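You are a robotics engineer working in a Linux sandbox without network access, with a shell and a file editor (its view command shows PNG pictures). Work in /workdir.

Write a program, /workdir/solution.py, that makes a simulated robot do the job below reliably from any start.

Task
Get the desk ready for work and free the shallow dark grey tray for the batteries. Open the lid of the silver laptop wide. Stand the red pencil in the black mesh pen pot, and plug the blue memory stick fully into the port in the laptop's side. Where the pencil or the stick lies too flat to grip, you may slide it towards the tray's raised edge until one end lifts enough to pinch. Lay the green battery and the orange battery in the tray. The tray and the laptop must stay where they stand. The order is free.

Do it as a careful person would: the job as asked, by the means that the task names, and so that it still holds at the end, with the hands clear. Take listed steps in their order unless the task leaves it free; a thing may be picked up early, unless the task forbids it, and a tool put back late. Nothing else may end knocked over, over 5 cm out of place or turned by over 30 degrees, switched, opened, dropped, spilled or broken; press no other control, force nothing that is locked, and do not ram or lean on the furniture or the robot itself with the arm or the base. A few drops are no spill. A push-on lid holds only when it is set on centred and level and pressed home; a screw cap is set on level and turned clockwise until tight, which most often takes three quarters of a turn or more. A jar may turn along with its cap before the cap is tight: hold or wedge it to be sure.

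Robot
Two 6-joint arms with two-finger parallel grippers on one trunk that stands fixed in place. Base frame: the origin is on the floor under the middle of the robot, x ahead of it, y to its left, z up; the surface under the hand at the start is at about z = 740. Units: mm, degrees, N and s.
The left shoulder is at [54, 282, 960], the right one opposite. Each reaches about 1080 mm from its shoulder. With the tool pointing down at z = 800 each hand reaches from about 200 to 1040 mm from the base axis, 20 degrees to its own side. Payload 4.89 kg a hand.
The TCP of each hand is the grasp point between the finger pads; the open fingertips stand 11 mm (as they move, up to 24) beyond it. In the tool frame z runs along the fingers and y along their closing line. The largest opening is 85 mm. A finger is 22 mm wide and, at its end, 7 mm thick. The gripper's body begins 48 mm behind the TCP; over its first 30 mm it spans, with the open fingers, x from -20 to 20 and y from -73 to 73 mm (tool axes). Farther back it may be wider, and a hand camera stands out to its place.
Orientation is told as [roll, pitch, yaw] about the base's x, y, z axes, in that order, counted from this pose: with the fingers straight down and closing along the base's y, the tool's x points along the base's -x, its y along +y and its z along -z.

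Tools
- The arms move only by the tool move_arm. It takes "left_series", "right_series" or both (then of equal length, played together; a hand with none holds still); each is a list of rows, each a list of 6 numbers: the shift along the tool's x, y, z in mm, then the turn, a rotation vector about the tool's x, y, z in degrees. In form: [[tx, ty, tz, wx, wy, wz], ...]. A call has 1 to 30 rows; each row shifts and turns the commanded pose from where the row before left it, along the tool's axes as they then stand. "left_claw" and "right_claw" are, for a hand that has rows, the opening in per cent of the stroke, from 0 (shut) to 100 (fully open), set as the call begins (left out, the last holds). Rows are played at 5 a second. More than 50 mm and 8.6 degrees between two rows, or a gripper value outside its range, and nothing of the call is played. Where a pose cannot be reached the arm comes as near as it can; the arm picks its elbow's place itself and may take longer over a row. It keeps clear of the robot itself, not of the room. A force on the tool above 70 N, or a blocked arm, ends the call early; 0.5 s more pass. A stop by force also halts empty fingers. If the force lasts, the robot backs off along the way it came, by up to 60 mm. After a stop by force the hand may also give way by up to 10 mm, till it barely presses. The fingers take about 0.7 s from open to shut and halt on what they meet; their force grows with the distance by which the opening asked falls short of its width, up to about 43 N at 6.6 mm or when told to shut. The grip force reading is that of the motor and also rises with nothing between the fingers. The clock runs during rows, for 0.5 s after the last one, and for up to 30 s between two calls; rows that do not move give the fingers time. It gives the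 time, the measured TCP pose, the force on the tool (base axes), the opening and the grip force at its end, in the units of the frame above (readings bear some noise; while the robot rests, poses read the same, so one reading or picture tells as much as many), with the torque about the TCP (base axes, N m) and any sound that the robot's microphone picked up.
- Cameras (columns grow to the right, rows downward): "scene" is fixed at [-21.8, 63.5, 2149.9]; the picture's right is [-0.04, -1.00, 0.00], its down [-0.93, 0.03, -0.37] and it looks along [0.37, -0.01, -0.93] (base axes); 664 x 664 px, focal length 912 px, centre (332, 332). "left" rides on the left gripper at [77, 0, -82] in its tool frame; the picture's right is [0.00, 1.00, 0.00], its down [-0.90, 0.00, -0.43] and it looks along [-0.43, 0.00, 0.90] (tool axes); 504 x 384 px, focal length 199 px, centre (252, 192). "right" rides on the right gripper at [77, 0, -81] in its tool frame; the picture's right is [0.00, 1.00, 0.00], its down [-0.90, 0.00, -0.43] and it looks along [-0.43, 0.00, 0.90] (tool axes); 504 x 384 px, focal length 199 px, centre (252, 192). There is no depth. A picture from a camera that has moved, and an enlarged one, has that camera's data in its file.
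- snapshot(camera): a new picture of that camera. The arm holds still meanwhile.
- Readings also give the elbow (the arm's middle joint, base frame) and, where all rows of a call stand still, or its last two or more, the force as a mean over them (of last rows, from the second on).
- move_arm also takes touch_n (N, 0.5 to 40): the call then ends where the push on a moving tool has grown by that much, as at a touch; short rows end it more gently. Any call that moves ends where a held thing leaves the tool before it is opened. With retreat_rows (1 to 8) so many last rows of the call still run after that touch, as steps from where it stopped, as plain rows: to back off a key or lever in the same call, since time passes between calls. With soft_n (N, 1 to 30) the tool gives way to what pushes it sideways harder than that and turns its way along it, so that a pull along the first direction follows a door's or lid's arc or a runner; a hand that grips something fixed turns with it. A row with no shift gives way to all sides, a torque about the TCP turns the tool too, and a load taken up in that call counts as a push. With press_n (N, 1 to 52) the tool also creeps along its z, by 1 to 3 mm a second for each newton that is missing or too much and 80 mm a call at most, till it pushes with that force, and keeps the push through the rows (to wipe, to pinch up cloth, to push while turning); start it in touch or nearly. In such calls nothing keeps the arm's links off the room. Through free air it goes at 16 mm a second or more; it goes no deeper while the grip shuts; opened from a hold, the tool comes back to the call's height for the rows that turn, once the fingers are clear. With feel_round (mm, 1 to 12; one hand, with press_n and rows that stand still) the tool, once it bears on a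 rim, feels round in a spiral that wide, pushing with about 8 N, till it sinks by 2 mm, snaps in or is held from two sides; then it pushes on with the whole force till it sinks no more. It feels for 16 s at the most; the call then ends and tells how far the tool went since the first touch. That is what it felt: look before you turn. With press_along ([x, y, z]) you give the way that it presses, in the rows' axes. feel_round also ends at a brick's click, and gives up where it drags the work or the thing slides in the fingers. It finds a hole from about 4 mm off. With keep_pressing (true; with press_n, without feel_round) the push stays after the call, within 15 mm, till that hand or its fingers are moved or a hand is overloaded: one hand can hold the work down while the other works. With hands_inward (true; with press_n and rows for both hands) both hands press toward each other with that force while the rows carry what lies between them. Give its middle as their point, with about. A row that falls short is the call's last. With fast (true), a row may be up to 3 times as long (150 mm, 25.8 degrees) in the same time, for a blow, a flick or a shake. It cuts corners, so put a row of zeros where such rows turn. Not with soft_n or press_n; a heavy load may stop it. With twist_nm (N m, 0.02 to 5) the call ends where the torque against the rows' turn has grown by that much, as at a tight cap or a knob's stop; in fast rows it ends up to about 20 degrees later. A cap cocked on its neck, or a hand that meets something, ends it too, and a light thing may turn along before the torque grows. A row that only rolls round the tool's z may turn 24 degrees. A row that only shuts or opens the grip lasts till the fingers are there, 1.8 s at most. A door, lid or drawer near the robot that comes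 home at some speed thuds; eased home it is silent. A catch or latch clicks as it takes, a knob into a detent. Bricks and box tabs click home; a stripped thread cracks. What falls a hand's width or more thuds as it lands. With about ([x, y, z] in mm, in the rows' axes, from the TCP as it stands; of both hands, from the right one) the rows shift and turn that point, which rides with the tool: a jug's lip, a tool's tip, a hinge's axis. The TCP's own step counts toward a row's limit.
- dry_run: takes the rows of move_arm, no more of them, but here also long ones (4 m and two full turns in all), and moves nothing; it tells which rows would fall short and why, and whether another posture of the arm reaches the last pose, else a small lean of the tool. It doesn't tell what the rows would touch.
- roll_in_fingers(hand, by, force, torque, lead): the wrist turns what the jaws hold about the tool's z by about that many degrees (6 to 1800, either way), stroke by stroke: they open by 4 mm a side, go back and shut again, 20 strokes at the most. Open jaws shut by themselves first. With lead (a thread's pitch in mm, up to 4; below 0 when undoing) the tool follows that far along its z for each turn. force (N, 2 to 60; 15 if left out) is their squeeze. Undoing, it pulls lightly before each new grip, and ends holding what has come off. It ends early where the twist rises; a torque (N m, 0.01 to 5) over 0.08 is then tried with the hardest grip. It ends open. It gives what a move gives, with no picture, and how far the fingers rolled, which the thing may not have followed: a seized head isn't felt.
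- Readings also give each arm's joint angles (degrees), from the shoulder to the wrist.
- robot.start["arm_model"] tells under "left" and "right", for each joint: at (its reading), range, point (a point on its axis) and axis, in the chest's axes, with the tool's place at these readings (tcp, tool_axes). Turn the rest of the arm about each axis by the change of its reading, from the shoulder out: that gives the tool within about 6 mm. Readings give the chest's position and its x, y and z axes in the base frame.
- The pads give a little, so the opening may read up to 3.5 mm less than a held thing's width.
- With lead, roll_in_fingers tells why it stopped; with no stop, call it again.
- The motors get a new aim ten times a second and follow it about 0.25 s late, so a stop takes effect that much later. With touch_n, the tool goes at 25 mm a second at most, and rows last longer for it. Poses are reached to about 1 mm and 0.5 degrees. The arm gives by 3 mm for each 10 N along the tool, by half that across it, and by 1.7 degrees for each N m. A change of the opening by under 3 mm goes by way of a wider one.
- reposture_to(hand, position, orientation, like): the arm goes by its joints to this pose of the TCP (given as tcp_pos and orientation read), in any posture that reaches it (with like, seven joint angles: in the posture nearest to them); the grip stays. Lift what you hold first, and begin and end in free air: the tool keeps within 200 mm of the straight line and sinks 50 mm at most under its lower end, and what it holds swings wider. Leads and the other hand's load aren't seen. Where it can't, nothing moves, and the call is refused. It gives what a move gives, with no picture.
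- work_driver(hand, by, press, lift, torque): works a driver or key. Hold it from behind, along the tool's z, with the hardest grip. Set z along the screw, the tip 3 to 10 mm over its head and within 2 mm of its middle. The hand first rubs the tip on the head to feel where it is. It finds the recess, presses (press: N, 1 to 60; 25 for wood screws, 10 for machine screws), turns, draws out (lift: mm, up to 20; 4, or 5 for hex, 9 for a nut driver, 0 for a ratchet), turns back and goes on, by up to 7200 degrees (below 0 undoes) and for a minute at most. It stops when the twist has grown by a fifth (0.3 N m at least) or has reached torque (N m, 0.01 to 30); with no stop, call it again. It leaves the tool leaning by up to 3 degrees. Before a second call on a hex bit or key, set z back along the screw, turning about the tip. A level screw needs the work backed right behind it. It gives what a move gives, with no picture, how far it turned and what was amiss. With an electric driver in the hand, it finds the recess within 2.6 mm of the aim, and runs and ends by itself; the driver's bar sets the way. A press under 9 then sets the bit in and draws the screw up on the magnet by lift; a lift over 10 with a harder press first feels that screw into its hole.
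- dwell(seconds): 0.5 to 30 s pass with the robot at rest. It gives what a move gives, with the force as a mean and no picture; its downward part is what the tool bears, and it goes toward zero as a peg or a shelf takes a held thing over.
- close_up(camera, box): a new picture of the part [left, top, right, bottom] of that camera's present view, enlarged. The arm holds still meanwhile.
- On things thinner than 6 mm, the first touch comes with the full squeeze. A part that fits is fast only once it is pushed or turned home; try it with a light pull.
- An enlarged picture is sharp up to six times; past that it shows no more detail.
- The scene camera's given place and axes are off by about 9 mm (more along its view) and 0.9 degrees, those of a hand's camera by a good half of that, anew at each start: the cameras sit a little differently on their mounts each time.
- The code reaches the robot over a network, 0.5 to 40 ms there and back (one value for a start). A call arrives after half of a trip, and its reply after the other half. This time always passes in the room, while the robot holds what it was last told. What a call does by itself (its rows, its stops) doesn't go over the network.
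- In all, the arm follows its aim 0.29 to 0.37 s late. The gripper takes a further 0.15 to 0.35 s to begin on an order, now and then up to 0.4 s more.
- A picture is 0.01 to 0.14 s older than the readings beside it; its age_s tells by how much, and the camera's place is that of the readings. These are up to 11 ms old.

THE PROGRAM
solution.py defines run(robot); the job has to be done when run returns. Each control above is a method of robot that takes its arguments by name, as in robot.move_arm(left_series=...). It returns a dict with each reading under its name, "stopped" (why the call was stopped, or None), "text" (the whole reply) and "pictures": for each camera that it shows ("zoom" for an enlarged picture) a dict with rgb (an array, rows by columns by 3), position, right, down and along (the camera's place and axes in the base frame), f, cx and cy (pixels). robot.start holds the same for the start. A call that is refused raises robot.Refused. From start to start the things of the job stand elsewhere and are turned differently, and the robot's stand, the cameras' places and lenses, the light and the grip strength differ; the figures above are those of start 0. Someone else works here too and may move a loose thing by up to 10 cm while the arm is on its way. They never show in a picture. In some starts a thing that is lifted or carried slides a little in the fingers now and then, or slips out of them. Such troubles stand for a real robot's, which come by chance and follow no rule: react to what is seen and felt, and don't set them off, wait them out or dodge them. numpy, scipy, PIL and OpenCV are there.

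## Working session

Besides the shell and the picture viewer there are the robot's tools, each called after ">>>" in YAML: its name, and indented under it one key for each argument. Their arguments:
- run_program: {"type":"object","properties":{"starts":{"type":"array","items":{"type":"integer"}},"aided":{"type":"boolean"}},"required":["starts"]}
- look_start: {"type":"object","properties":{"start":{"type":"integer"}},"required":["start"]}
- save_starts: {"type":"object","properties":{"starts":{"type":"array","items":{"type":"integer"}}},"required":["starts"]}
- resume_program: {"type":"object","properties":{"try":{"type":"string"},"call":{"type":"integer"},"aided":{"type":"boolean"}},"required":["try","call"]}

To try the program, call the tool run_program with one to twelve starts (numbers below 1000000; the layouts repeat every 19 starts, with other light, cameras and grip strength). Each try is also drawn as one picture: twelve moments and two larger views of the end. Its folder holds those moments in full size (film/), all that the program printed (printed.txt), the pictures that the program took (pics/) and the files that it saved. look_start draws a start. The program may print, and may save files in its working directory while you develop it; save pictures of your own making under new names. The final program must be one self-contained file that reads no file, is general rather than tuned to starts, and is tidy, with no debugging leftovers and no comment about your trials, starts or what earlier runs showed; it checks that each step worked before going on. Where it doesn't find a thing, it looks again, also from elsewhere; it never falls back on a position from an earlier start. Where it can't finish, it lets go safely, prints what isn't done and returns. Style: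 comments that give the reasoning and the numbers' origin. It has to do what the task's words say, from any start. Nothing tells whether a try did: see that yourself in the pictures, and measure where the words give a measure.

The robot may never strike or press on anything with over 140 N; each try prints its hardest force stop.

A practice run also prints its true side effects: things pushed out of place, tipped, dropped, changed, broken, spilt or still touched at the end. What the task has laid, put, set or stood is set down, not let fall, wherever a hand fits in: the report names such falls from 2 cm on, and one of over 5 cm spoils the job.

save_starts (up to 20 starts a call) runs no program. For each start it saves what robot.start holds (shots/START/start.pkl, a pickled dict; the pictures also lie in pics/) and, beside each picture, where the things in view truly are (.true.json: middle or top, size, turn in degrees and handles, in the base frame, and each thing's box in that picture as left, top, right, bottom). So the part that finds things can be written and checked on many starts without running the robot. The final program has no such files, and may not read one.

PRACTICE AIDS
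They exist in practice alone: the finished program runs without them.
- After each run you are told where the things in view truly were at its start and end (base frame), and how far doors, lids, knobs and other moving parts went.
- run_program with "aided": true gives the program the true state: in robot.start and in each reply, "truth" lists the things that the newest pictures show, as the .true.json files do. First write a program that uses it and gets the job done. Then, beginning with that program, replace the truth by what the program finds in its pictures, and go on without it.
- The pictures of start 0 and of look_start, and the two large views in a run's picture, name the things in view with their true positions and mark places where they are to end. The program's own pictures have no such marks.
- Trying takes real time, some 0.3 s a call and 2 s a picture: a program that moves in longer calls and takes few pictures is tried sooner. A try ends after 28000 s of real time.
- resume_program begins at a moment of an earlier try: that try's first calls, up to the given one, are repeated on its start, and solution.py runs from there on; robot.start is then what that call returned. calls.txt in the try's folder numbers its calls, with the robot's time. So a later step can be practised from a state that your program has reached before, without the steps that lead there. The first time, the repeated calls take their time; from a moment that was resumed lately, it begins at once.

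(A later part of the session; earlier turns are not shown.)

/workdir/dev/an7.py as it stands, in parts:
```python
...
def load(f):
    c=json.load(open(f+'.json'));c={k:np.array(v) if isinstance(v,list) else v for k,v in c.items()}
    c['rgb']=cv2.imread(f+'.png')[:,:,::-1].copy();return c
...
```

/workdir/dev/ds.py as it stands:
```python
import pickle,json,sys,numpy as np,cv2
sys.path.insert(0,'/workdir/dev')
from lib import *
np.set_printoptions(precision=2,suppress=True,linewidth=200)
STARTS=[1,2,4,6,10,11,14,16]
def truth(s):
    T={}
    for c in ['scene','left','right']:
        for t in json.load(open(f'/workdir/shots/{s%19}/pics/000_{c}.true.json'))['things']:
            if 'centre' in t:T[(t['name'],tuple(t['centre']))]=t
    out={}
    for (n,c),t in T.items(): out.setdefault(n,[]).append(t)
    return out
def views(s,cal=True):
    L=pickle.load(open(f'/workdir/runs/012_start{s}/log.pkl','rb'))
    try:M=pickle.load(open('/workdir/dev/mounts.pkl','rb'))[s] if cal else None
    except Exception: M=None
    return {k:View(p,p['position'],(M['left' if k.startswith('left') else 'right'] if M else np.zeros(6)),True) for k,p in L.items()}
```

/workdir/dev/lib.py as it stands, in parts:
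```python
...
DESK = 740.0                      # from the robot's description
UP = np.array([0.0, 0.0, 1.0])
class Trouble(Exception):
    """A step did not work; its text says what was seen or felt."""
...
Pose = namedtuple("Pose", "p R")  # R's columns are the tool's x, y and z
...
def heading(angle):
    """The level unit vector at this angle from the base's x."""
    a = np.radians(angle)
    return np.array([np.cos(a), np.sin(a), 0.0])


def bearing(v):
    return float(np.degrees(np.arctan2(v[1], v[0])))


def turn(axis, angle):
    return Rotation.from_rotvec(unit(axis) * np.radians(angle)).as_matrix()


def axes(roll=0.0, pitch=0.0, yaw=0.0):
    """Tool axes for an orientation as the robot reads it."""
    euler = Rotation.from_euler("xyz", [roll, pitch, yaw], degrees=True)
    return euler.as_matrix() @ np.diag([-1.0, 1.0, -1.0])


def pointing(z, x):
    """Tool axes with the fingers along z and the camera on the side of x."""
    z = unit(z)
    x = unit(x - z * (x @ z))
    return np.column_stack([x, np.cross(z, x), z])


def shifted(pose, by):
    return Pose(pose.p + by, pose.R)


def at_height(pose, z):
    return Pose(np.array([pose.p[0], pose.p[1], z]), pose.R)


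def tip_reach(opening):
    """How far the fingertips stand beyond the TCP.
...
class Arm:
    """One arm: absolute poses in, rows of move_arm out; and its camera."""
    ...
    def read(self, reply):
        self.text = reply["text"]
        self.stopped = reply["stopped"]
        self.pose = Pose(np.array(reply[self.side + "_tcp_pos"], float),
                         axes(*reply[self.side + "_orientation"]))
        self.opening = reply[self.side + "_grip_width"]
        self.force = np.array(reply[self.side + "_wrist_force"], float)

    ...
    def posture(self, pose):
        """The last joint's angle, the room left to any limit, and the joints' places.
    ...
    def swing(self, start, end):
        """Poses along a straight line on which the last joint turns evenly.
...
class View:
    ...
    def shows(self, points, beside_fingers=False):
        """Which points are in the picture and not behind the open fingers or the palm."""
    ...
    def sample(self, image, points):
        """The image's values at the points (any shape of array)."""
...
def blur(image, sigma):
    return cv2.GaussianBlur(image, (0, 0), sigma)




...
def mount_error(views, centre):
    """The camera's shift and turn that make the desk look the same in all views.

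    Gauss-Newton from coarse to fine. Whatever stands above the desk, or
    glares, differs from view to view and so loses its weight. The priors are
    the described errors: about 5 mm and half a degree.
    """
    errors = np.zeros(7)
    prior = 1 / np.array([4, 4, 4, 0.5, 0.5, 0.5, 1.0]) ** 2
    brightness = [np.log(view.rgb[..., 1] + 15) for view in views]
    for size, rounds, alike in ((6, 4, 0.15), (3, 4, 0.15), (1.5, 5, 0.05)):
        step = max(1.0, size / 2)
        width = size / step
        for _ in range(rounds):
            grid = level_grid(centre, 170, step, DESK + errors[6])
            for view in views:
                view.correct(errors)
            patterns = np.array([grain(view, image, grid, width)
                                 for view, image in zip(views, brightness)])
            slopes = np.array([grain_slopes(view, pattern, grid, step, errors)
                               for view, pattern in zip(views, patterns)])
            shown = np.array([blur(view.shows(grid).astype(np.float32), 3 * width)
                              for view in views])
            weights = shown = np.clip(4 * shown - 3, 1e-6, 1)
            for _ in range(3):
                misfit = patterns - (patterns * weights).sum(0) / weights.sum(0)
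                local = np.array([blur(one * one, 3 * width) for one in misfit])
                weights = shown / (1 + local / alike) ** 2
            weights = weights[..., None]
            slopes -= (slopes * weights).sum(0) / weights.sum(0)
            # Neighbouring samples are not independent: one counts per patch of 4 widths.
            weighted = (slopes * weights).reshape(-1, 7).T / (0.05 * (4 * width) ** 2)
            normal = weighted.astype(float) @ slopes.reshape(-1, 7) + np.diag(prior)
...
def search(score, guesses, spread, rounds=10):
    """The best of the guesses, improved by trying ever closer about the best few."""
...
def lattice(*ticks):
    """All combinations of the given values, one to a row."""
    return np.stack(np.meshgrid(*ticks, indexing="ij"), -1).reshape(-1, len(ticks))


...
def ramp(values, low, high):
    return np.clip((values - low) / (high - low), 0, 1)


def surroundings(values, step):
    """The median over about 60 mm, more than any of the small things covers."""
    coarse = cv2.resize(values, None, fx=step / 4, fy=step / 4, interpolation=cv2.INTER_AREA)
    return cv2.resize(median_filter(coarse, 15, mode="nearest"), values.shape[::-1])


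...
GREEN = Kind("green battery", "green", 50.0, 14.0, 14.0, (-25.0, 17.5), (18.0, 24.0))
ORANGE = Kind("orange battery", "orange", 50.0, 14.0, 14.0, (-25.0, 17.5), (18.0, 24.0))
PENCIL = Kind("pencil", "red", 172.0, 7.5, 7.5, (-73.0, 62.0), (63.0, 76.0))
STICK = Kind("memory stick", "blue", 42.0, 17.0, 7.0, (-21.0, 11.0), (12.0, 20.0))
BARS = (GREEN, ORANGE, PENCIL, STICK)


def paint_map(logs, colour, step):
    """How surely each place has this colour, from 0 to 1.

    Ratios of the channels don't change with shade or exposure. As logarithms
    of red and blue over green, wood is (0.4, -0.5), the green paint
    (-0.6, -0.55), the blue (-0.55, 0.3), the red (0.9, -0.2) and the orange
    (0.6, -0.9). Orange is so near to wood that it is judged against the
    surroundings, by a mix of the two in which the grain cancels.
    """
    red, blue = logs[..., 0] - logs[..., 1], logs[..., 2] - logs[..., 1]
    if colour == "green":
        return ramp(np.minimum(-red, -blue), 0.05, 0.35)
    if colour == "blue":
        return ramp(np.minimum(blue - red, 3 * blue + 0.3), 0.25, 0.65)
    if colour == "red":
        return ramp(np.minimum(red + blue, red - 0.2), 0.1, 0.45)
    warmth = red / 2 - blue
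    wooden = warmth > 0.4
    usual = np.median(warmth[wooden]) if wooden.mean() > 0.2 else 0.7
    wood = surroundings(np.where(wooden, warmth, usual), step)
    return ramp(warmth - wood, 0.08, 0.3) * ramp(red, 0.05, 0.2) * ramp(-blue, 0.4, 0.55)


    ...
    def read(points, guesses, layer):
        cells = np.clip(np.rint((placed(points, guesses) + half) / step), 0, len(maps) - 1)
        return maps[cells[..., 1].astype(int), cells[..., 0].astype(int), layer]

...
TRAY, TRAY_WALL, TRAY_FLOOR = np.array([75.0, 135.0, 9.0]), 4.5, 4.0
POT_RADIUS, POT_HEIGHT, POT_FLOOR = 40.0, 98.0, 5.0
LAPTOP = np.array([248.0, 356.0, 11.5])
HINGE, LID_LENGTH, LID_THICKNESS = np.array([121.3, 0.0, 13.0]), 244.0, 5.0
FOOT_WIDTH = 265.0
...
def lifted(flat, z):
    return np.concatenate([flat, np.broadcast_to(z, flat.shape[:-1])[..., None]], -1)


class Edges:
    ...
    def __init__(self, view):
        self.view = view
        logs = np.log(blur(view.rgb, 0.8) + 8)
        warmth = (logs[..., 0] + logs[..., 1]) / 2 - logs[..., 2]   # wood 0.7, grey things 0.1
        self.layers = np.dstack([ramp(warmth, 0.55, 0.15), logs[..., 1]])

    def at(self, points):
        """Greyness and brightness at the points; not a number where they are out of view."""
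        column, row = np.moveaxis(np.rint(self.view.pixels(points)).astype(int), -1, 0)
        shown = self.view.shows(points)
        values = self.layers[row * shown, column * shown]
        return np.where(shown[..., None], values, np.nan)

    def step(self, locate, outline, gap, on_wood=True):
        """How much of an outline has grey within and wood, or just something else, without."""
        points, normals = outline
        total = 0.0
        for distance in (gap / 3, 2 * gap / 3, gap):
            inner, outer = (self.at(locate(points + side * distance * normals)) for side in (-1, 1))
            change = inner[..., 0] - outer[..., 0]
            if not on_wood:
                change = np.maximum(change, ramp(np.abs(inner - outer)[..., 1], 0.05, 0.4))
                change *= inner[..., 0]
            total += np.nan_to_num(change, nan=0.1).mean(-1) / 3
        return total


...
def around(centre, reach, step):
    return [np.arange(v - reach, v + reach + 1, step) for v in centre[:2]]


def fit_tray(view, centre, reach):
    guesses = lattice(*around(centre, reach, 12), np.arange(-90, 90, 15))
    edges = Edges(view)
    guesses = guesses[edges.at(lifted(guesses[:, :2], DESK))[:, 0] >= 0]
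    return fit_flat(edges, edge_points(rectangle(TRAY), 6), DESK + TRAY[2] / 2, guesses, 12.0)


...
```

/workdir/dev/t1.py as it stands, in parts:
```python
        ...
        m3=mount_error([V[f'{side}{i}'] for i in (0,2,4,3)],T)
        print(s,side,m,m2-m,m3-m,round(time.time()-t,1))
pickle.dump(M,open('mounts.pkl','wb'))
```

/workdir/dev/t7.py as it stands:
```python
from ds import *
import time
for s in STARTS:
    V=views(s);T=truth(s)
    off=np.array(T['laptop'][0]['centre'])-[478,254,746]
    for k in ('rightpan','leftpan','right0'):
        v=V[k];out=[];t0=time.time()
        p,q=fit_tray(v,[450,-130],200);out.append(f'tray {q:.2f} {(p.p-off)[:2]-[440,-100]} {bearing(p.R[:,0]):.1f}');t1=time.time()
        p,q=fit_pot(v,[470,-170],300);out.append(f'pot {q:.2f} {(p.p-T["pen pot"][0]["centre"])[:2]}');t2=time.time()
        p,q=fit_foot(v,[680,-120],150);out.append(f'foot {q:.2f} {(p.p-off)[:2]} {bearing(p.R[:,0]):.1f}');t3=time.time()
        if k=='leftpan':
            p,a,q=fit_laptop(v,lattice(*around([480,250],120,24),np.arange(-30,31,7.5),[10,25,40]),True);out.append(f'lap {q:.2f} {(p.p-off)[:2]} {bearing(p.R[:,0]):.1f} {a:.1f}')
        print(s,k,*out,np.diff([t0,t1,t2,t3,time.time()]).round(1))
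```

View /workdir/pics/a.png

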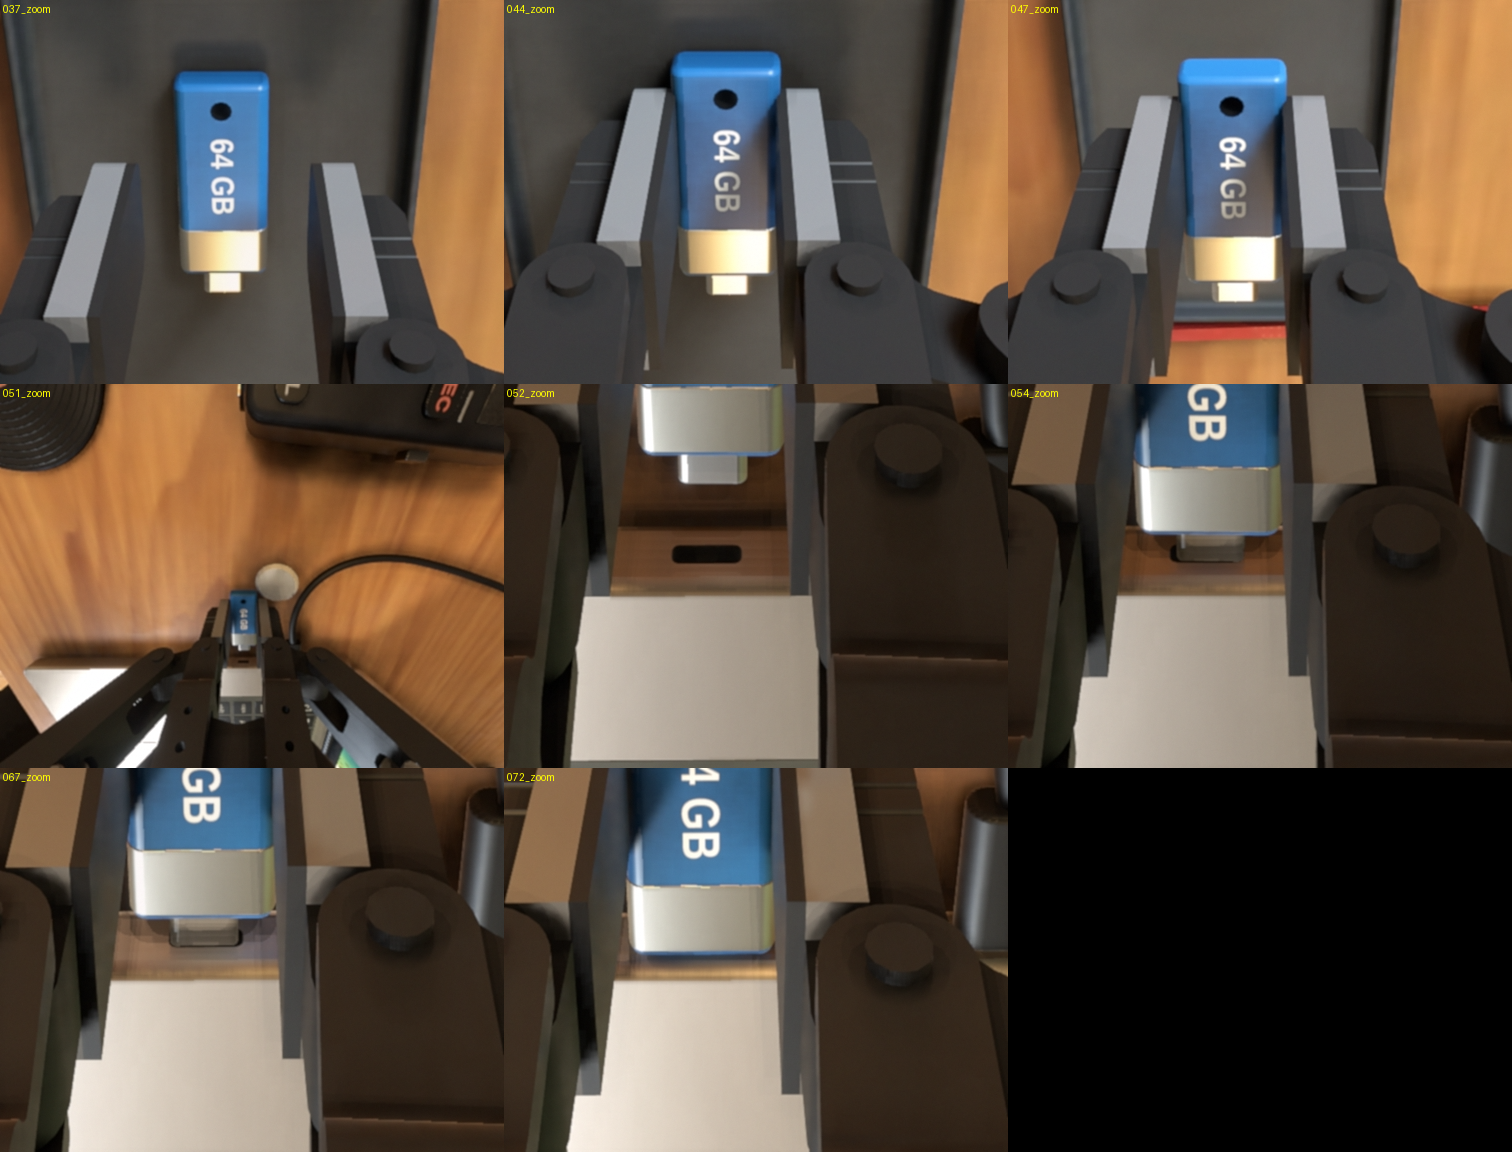

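```bash
cd /workdir/dev && python - <<'E'
s=open('p4_outlines.py').read()
s=s.replace('''        warmth = (logs[..., 0] + logs[..., 1]) / 2 - logs[..., 2]   # wood 0.7, grey things 0.1
        self.layers = np.dstack([ramp(warmth, 0.55, 0.15), logs[..., 1]])
''','''        self.layers = np.dstack([warmth(logs), logs[..., 1]])
''')
s=s.replace("Greyness and brightness at","Warmth and brightness at")
s=s.replace('''            change = inner[..., 0] - outer[..., 0]
            if not on_wood:
                change = np.maximum(change, ramp(np.abs(inner - outer)[..., 1], 0.05, 0.4))
                change *= inner[..., 0]
            total += np.nan_to_num(change, nan=0.1).mean(-1) / 3
''','''            change = np.clip((outer - inner)[..., 0] / 0.4, -1, 1)
            if not on_wood:
                change = np.maximum(change, ramp(np.abs(inner - outer)[..., 1], 0.05, 0.4))
            change *= ramp(inner[..., 0], 0.65, 0.4)
            total += np.nan_to_num(change, nan=0.1).mean(-1) / 3
''')
s=s.replace("guesses[edges.at(lifted(guesses[:, :2], DESK))[:, 0] >= 0]","guesses[view.shows(lifted(guesses[:, :2], DESK))]")
s+='''

# The port is in the laptop's left side; in the laptop's own axes.
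PORT, SLOT = np.array([39.6, 178.5, 6.2]), np.array([8.6, 3.0])


def fit_port(view, expected):
    """The port's middle: a slot darker than the wall on all four sides of it.

    It is sought on its own level, where the slanted view makes it 3 mm deep.
    """
    light = np.log(blur(view.rgb.mean(-1), 1.5) + 4)
    across = np.linspace(-1, 1, 7)
    half_x, half_y = SLOT / 2
    parts = [lattice(across * (half_x - 0.7), [-0.7, 0, 0.7])]
    for side in (-1, 1):
        parts += [lattice(side * (half_x + np.array([0.5, 1.0, 1.5])), [-0.5, 0, 0.5]),
                  lattice(across * (half_x - 1), side * (half_y + np.array([0.7, 1.4])))]

    def score(tries):
        slot, *walls = (view.sample(light, lifted(part + tries[:, None], 0.0) @ expected.R.T
                                    + expected.p).mean(-1) for part in parts)
        return (np.min(walls, 0) + np.mean(walls, 0)) / 2 - slot

    found, quality = search(score, lattice(*around((0, 0), 7, 0.5)), np.array([0.3, 0.3]))
    return expected.p + expected.R @ [*found, 0.0], quality


def pencil_in_pot(view, pot):
    """How much red shows along the best line that leans out of the pot."""
    red = paint_map(np.log(blur(view.rgb, 0.6) + 8), "red", 1.0)
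    above = np.linspace(0.72, 0.86, 8)[:, None]      # the painted part that clears any rim

    def score(tries):
        inner = POT_RADIUS - 4
        foot, rim = (part / np.maximum(np.linalg.norm(part, axis=1, keepdims=True) / inner, 1)
                     for part in (tries[:, :2], tries[:, 2:]))
        foot, rim = lifted(foot, POT_FLOOR), lifted(rim, POT_HEIGHT)
        axis = (rim - foot) / np.linalg.norm(rim - foot, axis=1, keepdims=True)
        points = pot.p + foot[:, None] + PENCIL.length * above * axis[:, None]
        return (view.sample(red, points) * view.shows(points)).mean(-1)

    ticks = np.linspace(-36, 36, 13)
    return search(score, lattice(ticks, ticks, ticks, ticks), np.full(4, 3.0), rounds=4)[1]
'''
open('p4_outlines.py','w').write(s)
s=open('p3_bars.py').read()
s=s.replace('''    warmth = red / 2 - blue
    wooden = warmth > 0.4
    usual = np.median(warmth[wooden]) if wooden.mean() > 0.2 else 0.7
    wood = surroundings(np.where(wooden, warmth, usual), step)
    return ramp(warmth - wood,''','''    warm = warmth(logs)
    usual = np.median(warm[warm > 0.4]) if (warm > 0.4).mean() > 0.2 else 0.7
    wood = surroundings(np.where(warm > 0.4, warm, usual), step)
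    return ramp(warm - wood,''')
s=s.replace('''Orange is so near to wood that it is judged against the
    surroundings, by a mix of the two in which the grain cancels.''','''Orange is so near to wood that it is judged by how much
    warmer it is than the wood round it.''')
open('p3_bars.py','w').write(s)
s=open('p1_core.py').read()
s+='''

def warmth(logs):
    """A colour measure in which shade and grain cancel: wood has 0.7, grey things 0 to 0.3."""
    return (logs[..., 0] + logs[..., 1]) / 2 - logs[..., 2]
'''
open('p1_core.py','w').write(s)
s=open('p2_calib.py').read()
s=s.replace('''    brightness = [np.log(view.rgb[..., 1] + 15) for view in views]
''','''    brightness = [np.log(view.rgb[..., 1] + 15) for view in views]
    wood = [(warmth(np.log(blur(view.rgb, 1.0) + 8)) > 0.4).astype(np.float32) for view in views]
''')
s=s.replace('''            shown = np.array([blur(view.shows(grid).astype(np.float32), 3 * width)
                              for view in views])
            weights = shown = np.clip(4 * shown - 3, 1e-6, 1)
''','''            shown = np.array([blur(view.shows(grid) * view.sample(image, grid), 3 * width)
                              for view, image in zip(views, wood)])
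            weights = shown = np.clip(10 * shown - 9, 1e-6, 1)
''')
open('p2_calib.py','w').write(s)
E
cat p[0-9]_*.py > lib.py; cp mounts.pkl mounts_old.pkl; sed -i '/m2=\|m3=/d; s/,m2-m,m3-m//' t1.py; python t1.py; python t7.py | grep pan
```

```text
1 right [-2.36 -3.59  7.45 -0.32 -0.45 -0.4 ] 2.6
1 left [ 0.05 -4.21  1.77  0.64 -0.76 -0.06] 2.1
2 right [-3.69  1.18  5.01 -0.14 -0.06  0.11] 1.9
2 left [ 1.23 -1.88  1.97 -0.36 -0.32 -0.01] 1.9
4 right [-0.5  -1.17  4.86 -0.56  0.62 -0.36] 1.7
4 left [-1.63  2.14 -5.97  0.39 -0.51  0.94] 1.8
6 right [-1.4  -1.71  4.51 -0.23 -0.18  0.62] 2.2
6 left [-3.94  2.57  4.96 -0.24 -0.13 -0.34] 1.9
10 right [-1.29  1.17  1.99  0.06  0.23 -0.07] 1.8
10 left [ 0.43  2.06 -2.49 -0.22  0.42 -0.19] 1.9
11 right [ 1.66 -0.35 -2.57 -0.36 -0.73 -0.08] 1.9
11 left [-0.93 -1.39  1.38  0.11 -0.14  0.53] 2.1
14 right [-1.1  -2.74  4.51 -0.27  0.69 -0.35] 1.7
14 left [-4.49  1.15 -3.33  0.53 -0.63  0.59] 2.0
16 right [-7.64 -1.36 10.39 -0.46  0.48 -0.05] 1.8
16 left [-0.6  -0.54  1.91  0.09 -0.14 -0.5 ] 2.8
1 rightpan tray 0.89 [-1.47  0.18] 0.2 pot 0.81 [1.88 1.59] foot 0.47 [ 665.2  -129.13] 0.5 [0.7 1.4 0.3 0. ]
1 leftpan tray 0.79 [ 0.13 -1.77] -0.1 pot 0.56 [ 2.58 -8.64] foot 0.44 [ 666.32 -121.81] 0.3 lap 0.62 [478.21 253.47] 3.8 24.2 [0.6 1.3 0.3 1.6]
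2 rightpan tray 0.91 [1.   0.29] -0.2 pot 0.72 [0.01 2.86] foot 0.44 [ 666.36 -129.99] -0.1 [0.6 1.4 0.3 0. ]
2 leftpan tray 0.76 [0.59 0.24] -0.2 pot 0.45 [-122.32  288.67] foot 0.44 [ 665.66 -133.32] 1.6 lap 0.61 [477.82 254.65] 4.0 24.9 [0.6 1.4 0.3 1.4]
4 rightpan tray 0.91 [-1.26  0.83] 0.6 pot 0.67 [1.48 0.79] foot 0.47 [ 667.08 -127.42] 1.7 [0.6 1.3 0.3 0. ]
4 leftpan tray 0.72 [-2.45 -4.35] -0.9 pot 0.82 [-4.24 -0.85] foot 0.42 [ 663.12 -125.84] 0.4 lap 0.63 [479.25 252.31] 3.4 25.0 [0.6 1.2 0.3 1.4]
6 rightpan tray 0.90 [0.78 1.  ] 0.6 pot 0.77 [-1.27  0.91] foot 0.47 [ 665.43 -131.66] 0.7 [0.6 1.3 0.3 0. ]
6 leftpan tray 0.76 [0.51 0.98] 0.1 pot 0.68 [-0.24  7.67] foot 0.47 [ 665.03 -131.14] 0.3 lap 0.72 [477.53 255.77] 4.0 24.6 [0.6 1.2 0.3 1.4]
10 rightpan tray 0.84 [-0.19  1.16] 0.0 pot 0.75 [2.   1.45] foot 0.39 [ 667.21 -113.47] 0.9 [0.6 1.2 0.3 0. ]
10 leftpan tray 0.81 [ 0.17 -0.92] 0.4 pot 0.80 [-1.66  2.49] foot 0.43 [ 665.09 -119.84] 0.1 lap 0.57 [477.77 254.17] 3.8 24.5 [0.6 1.2 0.3 1.4]
11 rightpan tray 0.92 [1.35 0.45] 0.1 pot 0.72 [1.41 0.09] foot 0.46 [ 665.1  -131.46] 0.1 [0.6 1.2 0.3 0. ]
11 leftpan tray 0.76 [-1.84 -1.23] -0.8 pot 0.92 [-3.56  0.57] foot 0.43 [ 663.35 -123.72] 0.8 lap 0.68 [477.29 253.99] 3.6 24.7 [0.6 1.2 0.3 1.4]
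14 rightpan tray 0.80 [1.43 1.47] 0.5 pot 0.69 [ 0.48 -2.24] foot 0.29 [447.12 -33.99] -12.2 [0.6 1.3 0.3 0. ]
14 leftpan tray 0.81 [-4.43 -4.47] -0.7 pot 0.45 [ 91.88 235.14] foot 0.21 [449.89 -42.76] -12.5 lap 0.57 [476.64 249.76] 2.8 24.2 [0.6 1.4 0.3 1.5]
16 rightpan tray 0.88 [ 1.08 -0.54] 0.4 pot 0.73 [2.6 0.2] foot 0.42 [ 666.59 -128.48] 1.1 [0.6 1.4 0.3 0. ]
16 leftpan tray 0.79 [ 3.32 -2.26] 0.4 pot 0.69 [2.13 3.74] foot 0.46 [ 668.54 -133.57] 1.3 lap 0.72 [477.77 255.06] 4.3 24.7 [0.7 1.3 0.3 1.4]
```

```bash
cd /workdir/dev && cat > p5_scene.py <<'E'


# ------------------------------------------------------------ keeping clear

def compose(a, b):
    """The pose b, which is given in the frame a, in the frame that a is given in."""
    return Pose(a.p + a.R @ b.p, a.R @ b.R)


def inverse(pose):
    return Pose(-pose.R.T @ pose.p, pose.R.T)


def backed(pose, distance):
    """The tool's pose drawn back along the fingers."""
    return shifted(pose, -distance * pose.R[:, 2])


def hand_balls(opening):
    """Balls (x, y, z, radius) in the tool frame that cover the hand.

    The pads are exact, to fit between things; the rest has 4 mm to spare.
    """
    tip, gap = tip_reach(opening), opening / 2
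    pad = lattice(np.linspace(-11, 11, 5), [gap, gap + 7], tip - np.array([0, 6, 13]), [0])
    linkage = np.array([[11, gap + 7, tip - 18, 2], [13, gap + 32, tip - 46, 4],
                        [20, 68, -62, 4], [20, 68, -88, 4], [20, 10, -48, 4]])
    edge = np.vstack([np.linspace(a, b, 5) for a, b in zip(linkage, linkage[1:])])
    half = np.vstack([pad, edge, edge * [0, 1, 1, 1], edge * [-1, 1, 1, 1]])
    body = [[0, 0, z, 45] for z in (-112, -145, -180)]
    camera = [[83, 0, -95, 33], [50, 0, -112, 28]]
    return np.vstack([half, half * [1, -1, 1, 1], body, camera])


def bar_balls(kind, pose):
    """Balls along a bar's axis; the stick's reach as far as its plug."""
    radius = kind.width / 2
    ends = np.array([-1, 1]) * (kind.length / 2 - radius) + [0, PLUG * (kind is STICK)]
    axis = pose.p + np.linspace(*ends, int(kind.length / 6))[:, None] * pose.R[:, 0]
    return np.column_stack([axis, np.full(len(axis), radius)])


def box(frame, middle, size):
    """A function that gives the distance of points from a box in that frame."""
    def distance(points):
        out = np.abs((points - frame.p) @ frame.R - middle) - np.array(size) / 2
        return np.linalg.norm(np.maximum(out, 0), axis=-1) + np.minimum(out.max(-1), 0)
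    return distance


class Scene:
    """Where things were last seen, and how near the hand would come to them."""

    def __init__(self):
        self.tray = self.foot = self.pot = self.laptop = None
        self.lid = 0.0
        self.bars = {}             # Kind: Pose, for those that lie somewhere
        self.pencil_stands = False

    def ground(self, point):
        """The level that a thing at this place lies on."""
        for frame, size, top in ((self.tray, TRAY, TRAY_FLOOR), (self.laptop, LAPTOP, LAPTOP[2])):
            if (np.abs((point - frame.p) @ frame.R)[:2] < size[:2] / 2).all():
                return DESK + top
        return DESK

    def lies_in_tray(self, kind):
        """Whether both ends are inside the walls, give or take the 2 mm that pictures err by."""
        if kind not in self.bars:
            return False
        bar = compose(inverse(self.tray), self.bars[kind])
        reach = np.abs(bar.p[:2]) + kind.length / 2 * np.abs(bar.R[:2, 0])
        return bool((reach < TRAY[:2] / 2 - TRAY_WALL + 2).all())

    def pot_distance(self, points):
        """A pencil that stands in the pot makes it 70 mm higher and 35 mm wider all round."""
        out = points - self.pot.p
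        across = np.hypot(out[..., 0], out[..., 1]) - POT_RADIUS - 35 * self.pencil_stands
        above = out[..., 2] - POT_HEIGHT - 70 * self.pencil_stands
        return (np.hypot(np.maximum(across, 0), np.maximum(above, 0))
                + np.minimum(np.maximum(across, above), 0))

    def monitor_distance(self, points):
        """The screen, 940 mm wide, hangs 105 mm above the desk. Its middle is 88 mm
        behind the foot's edge and its ends curve forward by 58 mm."""
        x, y, z = np.moveaxis((points - self.foot.p) @ self.foot.R, -1, 0)
        return np.max([88 - 58 * (y / 470) ** 2 - x, 105 - z, np.abs(y) - 480], 0)

    def solids(self, without=()):
        """Distance functions of all that is in the way; what a thing lies on is left out."""
        solids = [box(self.tray, [0, -700, 35], [900, 440, 70])]   # mouse and other gear
        for axis in (0, 1):
            size = np.where(np.arange(3) == axis, TRAY_WALL, TRAY)
            out = (TRAY - size) / 2
            solids += [box(self.tray, side * out + UP * TRAY[2] / 2, size) for side in (-1, 1)]
        solids += [box(pose, [0, 0, 0], [kind.length, kind.width, kind.height])
                   for kind, pose in self.bars.items() if kind not in without]
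        if self.foot is not None:
            solids += [self.monitor_distance, box(self.foot, [110, 0, 3], [220, FOOT_WIDTH, 6])]
        if self.pot is not None and "pot" not in without:
            solids.append(self.pot_distance)
        if self.laptop is not None:
            hinge = compose(self.laptop, Pose(HINGE, turn([0, 1, 0], self.lid)))
            solids.append(box(hinge, [-LID_LENGTH / 2, 0, 2], [LID_LENGTH, LAPTOP[1], 10]))
            if "laptop" not in without:
                solids.append(box(self.laptop, UP * LAPTOP[2] / 2, LAPTOP))
        return solids

    def clearance(self, arm, poses, balls, without=()):
        """The least gap between the arm at these poses and anything else."""
        points, radii = [], np.concatenate([balls[:, 3], np.full(6, 60.0)])
        for pose in poses:
            joints = arm.posture(pose).joints
            forearm = np.linspace(joints[2], joints[3], 4)
            points.append(np.vstack([pose.p + balls[:, :3] @ pose.R.T, joints[:2], forearm]))
        points = np.array(points)
        bulky = radii > 20
        gaps = [(solid(points) - radii).min() for solid in self.solids(without)]
        return min(*gaps, (points[:, bulky, 2] - radii[bulky] - DESK).min())


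def rating(scene, arm, poses, balls, enough, without=()):
    """The clearance along the poses, less a toll where the arm nears its limits."""
    margin = min(arm.posture(pose).margin for pose in poses)
    if margin < 0:
        return -50.0 + margin
    return min(scene.clearance(arm, poses, balls, without), enough) - 3 * (1 - margin)


def route(scene, arm, goal, balls, without=()):
    """Poses that lead up, across and down to the goal, as low as is safe.

    Low is better because a thing may slip. Where the straight way across is
    barred, it leads by the desk's front, clear of the lid and the monitor.
    """
    start = arm.aim
    enough = min(20.0, scene.clearance(arm, [start, goal], balls, without))
    needed = min(rating(scene, arm, [start, goal], balls, enough, without), enough - 2) - 1
    tried = []
    for level in DESK + np.array([60, 100, 160, 240, 340, 440]):
        up, down = (at_height(pose, max(level, pose.p[2])) for pose in (start, goal))
        across = arm.swing(up, down)
        middle = across[len(across) // 2]
        front = shifted(middle, [min(scene.tray.p[0] - 40 - middle.p[0], 0), 0, 0])
        for way in (across, arm.swing(up, front) + arm.swing(front, down)):
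            poses = arm.swing(start, up) + way + arm.swing(down, goal)
            tried.append((rating(scene, arm, poses, balls, enough, without), poses))
            if tried[-1][0] >= needed:
                return poses
    best, poses = max(tried, key=lambda one: one[0])
    if best < min(needed, 0):
        raise Trouble(f"no free way for the {arm.side} arm")
    return poses


# ---------------------------------------------------- grips and set-downs

HOVER = 130.0     # from here the camera has a whole thing in view above the fingertips

# pose: the tool's, with the pads just off the ground; width: the thing's between the pads.
Grip = namedtuple("Grip", "pose width opening")


def grip_at(kind, bar, along, spin, tilt, spare):
    """A grip at a place along the bar, with the camera turned from its metal
    end by spin, and the hand tilted about the line on which it closes."""
    width = kind.length if spin % 180 else kind.width
    level = pointing(-UP, bar.R @ heading(spin))
    R = turn(level[:, 1], tilt) @ level
    lean = np.sin(np.radians(tilt))
    # Tilted pads meet the thing near their lower corner, which is kept 1 mm up.
    tips = (bar.p + along * bar.R[:, 0] - 12 * lean * level[:, 0] * np.sign(R[2, 0] * -lean)
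            + UP * (1.0 - kind.height / 2 + 11 * abs(lean)))
    return Grip(Pose(tips - tip_reach(width) * R[:, 2], R), width, width + 2 * spare)


def grip_choices(kind):
    """Ways to grip, as (along, spin, tilt, spare), each with how much it is disliked."""
    tilts = (0, -15, 15, -30, 30)
    if kind is STICK:
        # Behind the middle, so the plug can go in; with the camera behind, to see the port.
        return [((-6, spin, tilt, spare), abs(tilt) / 10 + (6 - spare) / 2 + 6 * (spin == 0))
                for spin in (180, 0) for tilt in tilts for spare in (6, 4)]
    if kind is PENCIL:
        # Far enough from one end for the fingers to stay above the pot.
        return [((side * along, spin, tilt, spare),
                 abs(along - 54) / 15 + abs(tilt) / 8 + (7 - spare) / 2)
                for along in (42, 54, 64, 72) for side in (-1, 1) for spin in (0, 180)
                for tilt in tilts for spare in (7, 4)]
    by_sides = [((along, spin, tilt, spare), abs(along) / 8 + abs(tilt) / 12 + (8 - spare) / 2)
                for along in (0, -9, 9, -18, 18) for spin in (0, 180)
                for tilt in tilts for spare in (8, 5)]
    by_ends = [((0, spin, tilt, 7), 3.5 + abs(tilt) / 8) for spin in (90, 270) for tilt in tilts]
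    return by_sides + by_ends


def best_of(options, rate):
    """The option that rates best once its dislike is taken off; rate(option) <= 0."""
    best, value, rated = None, -np.inf, -np.inf
    for option, dislike in sorted(options, key=lambda one: one[1]):
        if -dislike <= value:
            break
        this = rate(option)
        if this - dislike > value:
            best, value, rated = option, this - dislike, this
    return best, rated


def choose_grip(scene, arm, kind):
    """The most comfortable grip that leaves room round the hand on the way down."""
    bar, enough = scene.bars[kind], 8.0
    without = [kind] + ["laptop"] * (scene.ground(bar.p) > DESK + TRAY_FLOOR)
    options = [(grip_at(kind, bar, *way), dislike) for way, dislike in grip_choices(kind)]
    # Of equal grips, the one that needs the least turning from where the hand is.
    options = [(grip, dislike + (3 - np.trace(arm.aim.R.T @ grip.pose.R)) / 8)
               for grip, dislike in options]

    def rate(grip):
        poses = [backed(grip.pose, distance) for distance in (0, 12, 30, 60, 95, HOVER)]
        return 2 * (rating(scene, arm, poses, hand_balls(grip.opening), enough, without) - enough)

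    grip, rated = best_of(options, rate)
    if rated / 2 + enough < 0:
        raise Trouble(f"no room to grip the {kind.name}")
    return grip


def choose_bed(scene, arm, kind, held, opening, beds):
    """Of the beds, given as (bar's pose, dislike), the tool's pose for the best one."""
    enough = 7.0
    balls = np.vstack([hand_balls(opening), bar_balls(kind, held)])
    options = [(compose(bed, inverse(held)), dislike) for bed, dislike in beds]
    options = [(pose, dislike + (3 - np.trace(arm.aim.R.T @ pose.R)) / 8)
               for pose, dislike in options]

    def rate(pose):
        poses = [backed(pose, distance) for distance in (0, 15, 40, 80)]
        return 2 * (rating(scene, arm, poses, balls, enough) - enough)

    pose, rated = best_of(options, rate)
    if rated / 2 + enough < 0:
        raise Trouble(f"no room to lay the {kind.name} down")
    return pose


def tray_beds(scene, kind):
    """Places in the tray; those off its middle are liked, to leave room for one more."""
    level = TRAY_FLOOR + kind.height / 2
    return [(compose(scene.tray, Pose(np.array([x, y, level]), turn(UP, yaw))),
             (48 - abs(x) - abs(y)) / 12)
            for x, y, yaw in lattice([-16, -8, 0, 8, 16], np.arange(-32, 33, 8), [0, 90, 180, 270])]


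def desk_beds(scene, kind, near):
    """Places on the bare desk, which reaches from 90 mm before the tray to 180 mm behind."""
    beds = []
    for x, y, yaw in lattice(*around(near, 120, 30), np.arange(0, 360, 45)):
        point = np.array([x, y, DESK + kind.height / 2])
        depth = ((point - scene.tray.p) @ scene.foot.R)[0]
        if -90 < depth - kind.length / 2 and depth < 180 and scene.ground(point) == DESK:
            beds.append((Pose(point, turn(UP, yaw)), np.linalg.norm(point - near) / 30))
    return beds


def choose_stand(scene, arm, held):
    """The tool's pose with the pencil on the pot's floor, and the way out along the pencil.

    The longer end goes down. Leaning the pencil away from the hand keeps the
    wrist high; floor and rim are then passed equally far from the middle.
    """
    enough = 12.0
    top_end = -np.sign(held.p @ held.R[:, 0])        # +1: the metal end is uppermost
    options = []
    for azimuth, lean in lattice(np.arange(-180, 180, 10), [15, 20, 25]):
        away, slope = heading(azimuth), np.radians(lean)
        out = np.cos(slope) * UP + np.sin(slope) * away
        foot = scene.pot.p + POT_FLOOR * UP - away * np.tan(slope) * (POT_HEIGHT - POT_FLOOR) / 2
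        pencil = Pose(foot + out * PENCIL.length / 2, pointing(np.cos(slope) * -away
                      + np.sin(slope) * UP, top_end * out))
        pose = compose(pencil, inverse(held))
        options.append(((pose, out), abs(lean - 20) / 3 + abs(azimuth - 20) / 90))

    def rate(option):
        pose, out = option
        poses = [shifted(pose, out * distance) for distance in (0, 40, 80, ENTRY)]
        poses.append(backed(pose, RETREAT))
        return rating(scene, arm, poses, hand_balls(RELEASE), enough) - enough

    option, rated = best_of(options, rate)
    if rated + enough < 0:
        raise Trouble("no room to reach the pot")
    return option
E
python - <<'E'
s=open('p5_scene.py').read()
s=s.replace('''HOVER = 130.0     # from here the camera has a whole thing in view above the fingertips
''','''HOVER = 130.0     # from here the camera has a whole thing in view above the fingertips
ENTRY = 125.0     # drawn out this far, the pencil's end is 20 mm above the pot
RELEASE, RETREAT = 30.0, 50.0     # the opening that frees the standing pencil, and the way back
''')
s=s.replace('''    lean = np.sin(np.radians(tilt))
    # Tilted pads meet the thing near their lower corner, which is kept 1 mm up.
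    tips = (bar.p + along * bar.R[:, 0] - 12 * lean * level[:, 0] * np.sign(R[2, 0] * -lean)
            + UP * (1.0 - kind.height / 2 + 11 * abs(lean)))
''','''    # Tilted pads meet the thing near their lower corner, which is kept 1 mm up.
    rise = R[2, 0]
    tips = (bar.p + along * bar.R[:, 0] + 12 * rise * level[:, 0]
            + UP * (1.0 - kind.height / 2 + 11 * abs(rise)))
''')
open('p5_scene.py','w').write(s)
s=open('p3_bars.py').read()
s=s.replace("BARS = (GREEN, ORANGE, PENCIL, STICK)\n","BARS = (GREEN, ORANGE, PENCIL, STICK)\nPLUG = 6.5        # how far the stick's plug stands out of its metal end\n")
open('p3_bars.py','w').write(s)
E
cat p[0-9]_*.py > lib.py
cat > t10.py <<'E'
from ds import *
import time
class FR:
    def __init__(s,st):s.start=st
def scene_of(s):
    T=truth(s);off=np.array(T['laptop'][0]['centre'])-[478,254,746]
    S=Scene();S.tray=Pose(np.array([440,-100,740.])+off,np.eye(3));S.laptop=Pose(np.array([478,254,740.])+off,turn(UP,4));S.lid=112
    S.foot=Pose(np.array([666,-125,740.])+off,np.eye(3));S.pot=Pose(np.array([*T['pen pot'][0]['centre'][:2],740.]),np.eye(3))
    for kind,t in zip(BARS,T['rechargeable battery']+T['pencil']+T['memory stick']):
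        S.bars[kind]=Pose(np.array(t['centre']),turn(UP,t['yaw']+{'g':90,'o':90,'p':180,'m':0}[kind.name[0]]))
    return S
def desc(S,A,kind,g):
    b=S.bars[kind];loc=(g.pose.p+g.pose.R[:,2]*22-b.p)@b.R
    cl=S.clearance(A,[backed(g.pose,d) for d in (0,12,30,60)],hand_balls(g.opening),[kind])
    return f"{kind.name[0]} al{loc[0]:4.0f} w{g.width:.0f}/{g.opening:.0f} t{np.degrees(np.arccos(-g.pose.R[2,2].clip(-1,1))):2.0f} c{cl:3.0f} m{A.posture(g.pose).margin:.1f}"
if __name__=='__main__':
  for s in range(19):
    st=pickle.load(open(f'/workdir/shots/{s}/start.pkl','rb'));r=FR(st);L,R=Arm(r,'left'),Arm(r,'right');S=scene_of(s);out=[];t0=time.time()
    for kind in (STICK,GREEN,ORANGE,PENCIL):
        A=L if kind is STICK else R
        try:
            g=choose_grip(S,A,kind);out.append(desc(S,A,kind,g))
            held=compose(inverse(g.pose),S.bars.pop(kind))
            if kind is STICK: out[-1]+=f' {held.R[0,0]:.0f}'
            if kind in(GREEN,ORANGE):
                p=choose_bed(S,A,kind,held,g.width+9,tray_beds(S,kind));S.bars[kind]=compose(p,held);b=compose(inverse(S.tray),S.bars[kind]);out[-1]+=f' >{b.p[0]:.0f},{b.p[1]:.0f},{bearing(b.R[:,0]):.0f}'
            if kind is PENCIL:
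                p,o=choose_stand(S,A,held);out[-1]+=f' >az{bearing(o):.0f} l{np.degrees(np.arccos(o[2])):.0f} cam{p.R[2,0]:.0f} m{A.posture(p).margin:.1f} c{S.clearance(A,[p],hand_balls(30)):.0f}'
        except Trouble as e: out.append(str(e))
    print(s,' | '.join(out),round(time.time()-t0,1))
E
python t10.py
```

```text
0 m al  -6 w17/29 t 0 c 12 m1.0 -1 | g al  -3 w14/30 t15 c 90 m0.9 >0,-32,-0 | o al   0 w14/30 t 0 c 32 m1.0 >0,32,180 | p al  54 w8/22 t 0 c 53 m1.0 >az-110 l20 cam1 m1.0 c28 0.6
1 m al  -6 w17/29 t 0 c 12 m1.0 -1 | g al   0 w14/30 t 0 c 20 m1.0 >0,-32,180 | o al   0 w50/64 t 0 c 17 m1.0 >16,16,-90 | p al  54 w8/22 t 0 c 13 m1.0 >az30 l20 cam1 m0.6 c16 1.3
2 m al  -6 w17/29 t 0 c 12 m1.0 -1 | g al   0 w14/30 t 0 c 37 m1.0 >0,-32,-0 | o al   0 w14/30 t 0 c 30 m1.0 >0,32,180 | p al  54 w8/22 t 0 c 31 m1.0 >az100 l20 cam1 m1.0 c28 0.6
3 m al  -6 w17/29 t 0 c 12 m1.0 -1 | g al   0 w14/30 t 0 c 19 m1.0 >0,-32,-0 | o al   0 w14/30 t 0 c 85 m0.9 >0,32,0 | p al -54 w8/22 t 0 c 13 m1.0 >az-20 l20 cam-1 m1.0 c28 0.5
4 m al  -6 w17/29 t 0 c  9 m1.0 -1 | g al   0 w14/30 t 0 c 45 m1.0 >0,-32,0 | o al   5 w14/30 t30 c 57 m0.5 >0,32,180 | p al -54 w8/22 t 0 c 52 m1.0 >az130 l20 cam1 m1.0 c28 0.8
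5 m al  -6 w17/29 t 0 c 12 m1.0 -1 | g al   0 w14/30 t 0 c 62 m1.0 >0,-32,180 | o al   0 w14/30 t 0 c 38 m1.0 >0,32,0 | p al -54 w8/22 t 0 c 12 m1.0 >az-10 l20 cam-1 m1.0 c28 0.5
6 m al  -6 w17/29 t 0 c 12 m1.0 -1 | g al  -5 w14/30 t30 c 41 m1.0 >0,-32,-0 | o al   4 w14/30 t30 c 11 m1.0 >0,32,-180 | p al -47 w8/16 t30 c  8 m1.0 | no room to reach the pot 1.6
7 m al  -6 w17/29 t 0 c 12 m1.0 -1 | g al   5 w14/30 t30 c 59 m1.0 >0,-32,180 | o al   0 w14/30 t 0 c 76 m1.0 >0,32,180 | p al  54 w8/22 t 0 c 22 m1.0 >az20 l20 cam-1 m1.0 c28 0.5
8 m al  -6 w17/29 t 0 c 12 m1.0 -1 | g al   0 w14/30 t 0 c 12 m1.0 >0,-32,-0 | o al   0 w14/30 t 0 c 10 m1.0 >0,32,180 | p al -54 w8/22 t 0 c 50 m1.0 >az-20 l20 cam-1 m1.0 c28 0.5
9 m al  -6 w17/29 t 0 c 12 m1.0 -1 | g al  -3 w14/30 t15 c 70 m1.0 >0,-32,-0 | o al   0 w14/30 t 0 c 25 m1.0 >0,32,180 | p al  54 w8/22 t 0 c 54 m1.0 >az110 l20 cam1 m0.7 c28 0.7
10 m al  -6 w17/29 t 0 c 12 m1.0 -1 | g al   0 w50/64 t 0 c  9 m1.0 >-8,-16,90 | o al   0 w14/30 t 0 c 32 m1.0 >0,32,180 | p al -54 w8/22 t 0 c 67 m1.0 >az20 l20 cam-1 m1.0 c28 1.3
11 m al -11 w17/29 t30 c  7 m1.0 -1 | g al   0 w14/30 t 0 c 87 m1.0 >0,-32,180 | o al   0 w14/30 t 0 c 53 m1.0 >0,32,180 | p al  54 w8/22 t 0 c 87 m1.0 >az10 l20 cam-1 m1.0 c28 0.5
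12 m al  -6 w17/29 t 0 c 12 m1.0 -1 | g al   0 w14/30 t 0 c 87 m1.0 >0,-32,180 | o al   0 w14/30 t 0 c 61 m1.0 >0,32,0 | p al -54 w8/22 t 0 c 27 m1.0 >az-100 l20 cam1 m1.0 c28 0.6
13 m al  -6 w17/29 t 0 c 12 m1.0 -1 | g al   0 w14/30 t 0 c  8 m1.0 >0,-32,180 | o al   0 w14/30 t 0 c 87 m0.8 >0,32,0 | p al -54 w8/22 t 0 c 48 m1.0 >az-100 l20 cam1 m0.8 c28 0.7
14 m al  -6 w17/29 t 0 c 12 m1.0 -1 | g al   0 w14/30 t 0 c 49 m1.0 >0,-32,0 | o al  -3 w14/30 t15 c 11 m1.0 >0,32,-0 | p al -54 w8/22 t 0 c 26 m1.0 >az70 l20 cam-1 m0.5 c28 0.6
15 m al  -6 w17/29 t 0 c 12 m1.0 -1 | g al   0 w14/30 t 0 c 29 m1.0 >0,-32,-0 | o al   0 w14/30 t 0 c  8 m1.0 >0,32,-0 | p al -54 w8/22 t 0 c 48 m1.0 >az100 l20 cam1 m1.0 c28 0.5
16 m al  -6 w17/29 t 0 c 12 m1.0 -1 | g al  -3 w14/30 t15 c 12 m1.0 >0,-32,180 | o al   0 w14/30 t 0 c 10 m0.1 >0,32,0 | p al  57 w8/22 t15 c 70 m1.0 >az100 l20 cam1 m0.7 c24 1.2
17 m al  -6 w17/29 t 0 c 12 m1.0 -1 | g al   0 w14/30 t 0 c 67 m1.0 >0,-32,180 | o al   0 w14/30 t 0 c 38 m1.0 >0,32,0 | p al -47 w8/16 t30 c  8 m1.0 | no room to reach the pot 1.5
18 m al  -6 w17/29 t 0 c 12 m1.0 -1 | g al   0 w14/30 t 0 c 52 m1.0 >0,-32,180 | o al   0 w14/30 t 0 c 81 m1.0 >0,32,0 | p al -42 w8/16 t 0 c  9 m1.0 >az-110 l20 cam1 m0.9 c16 0.8
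```

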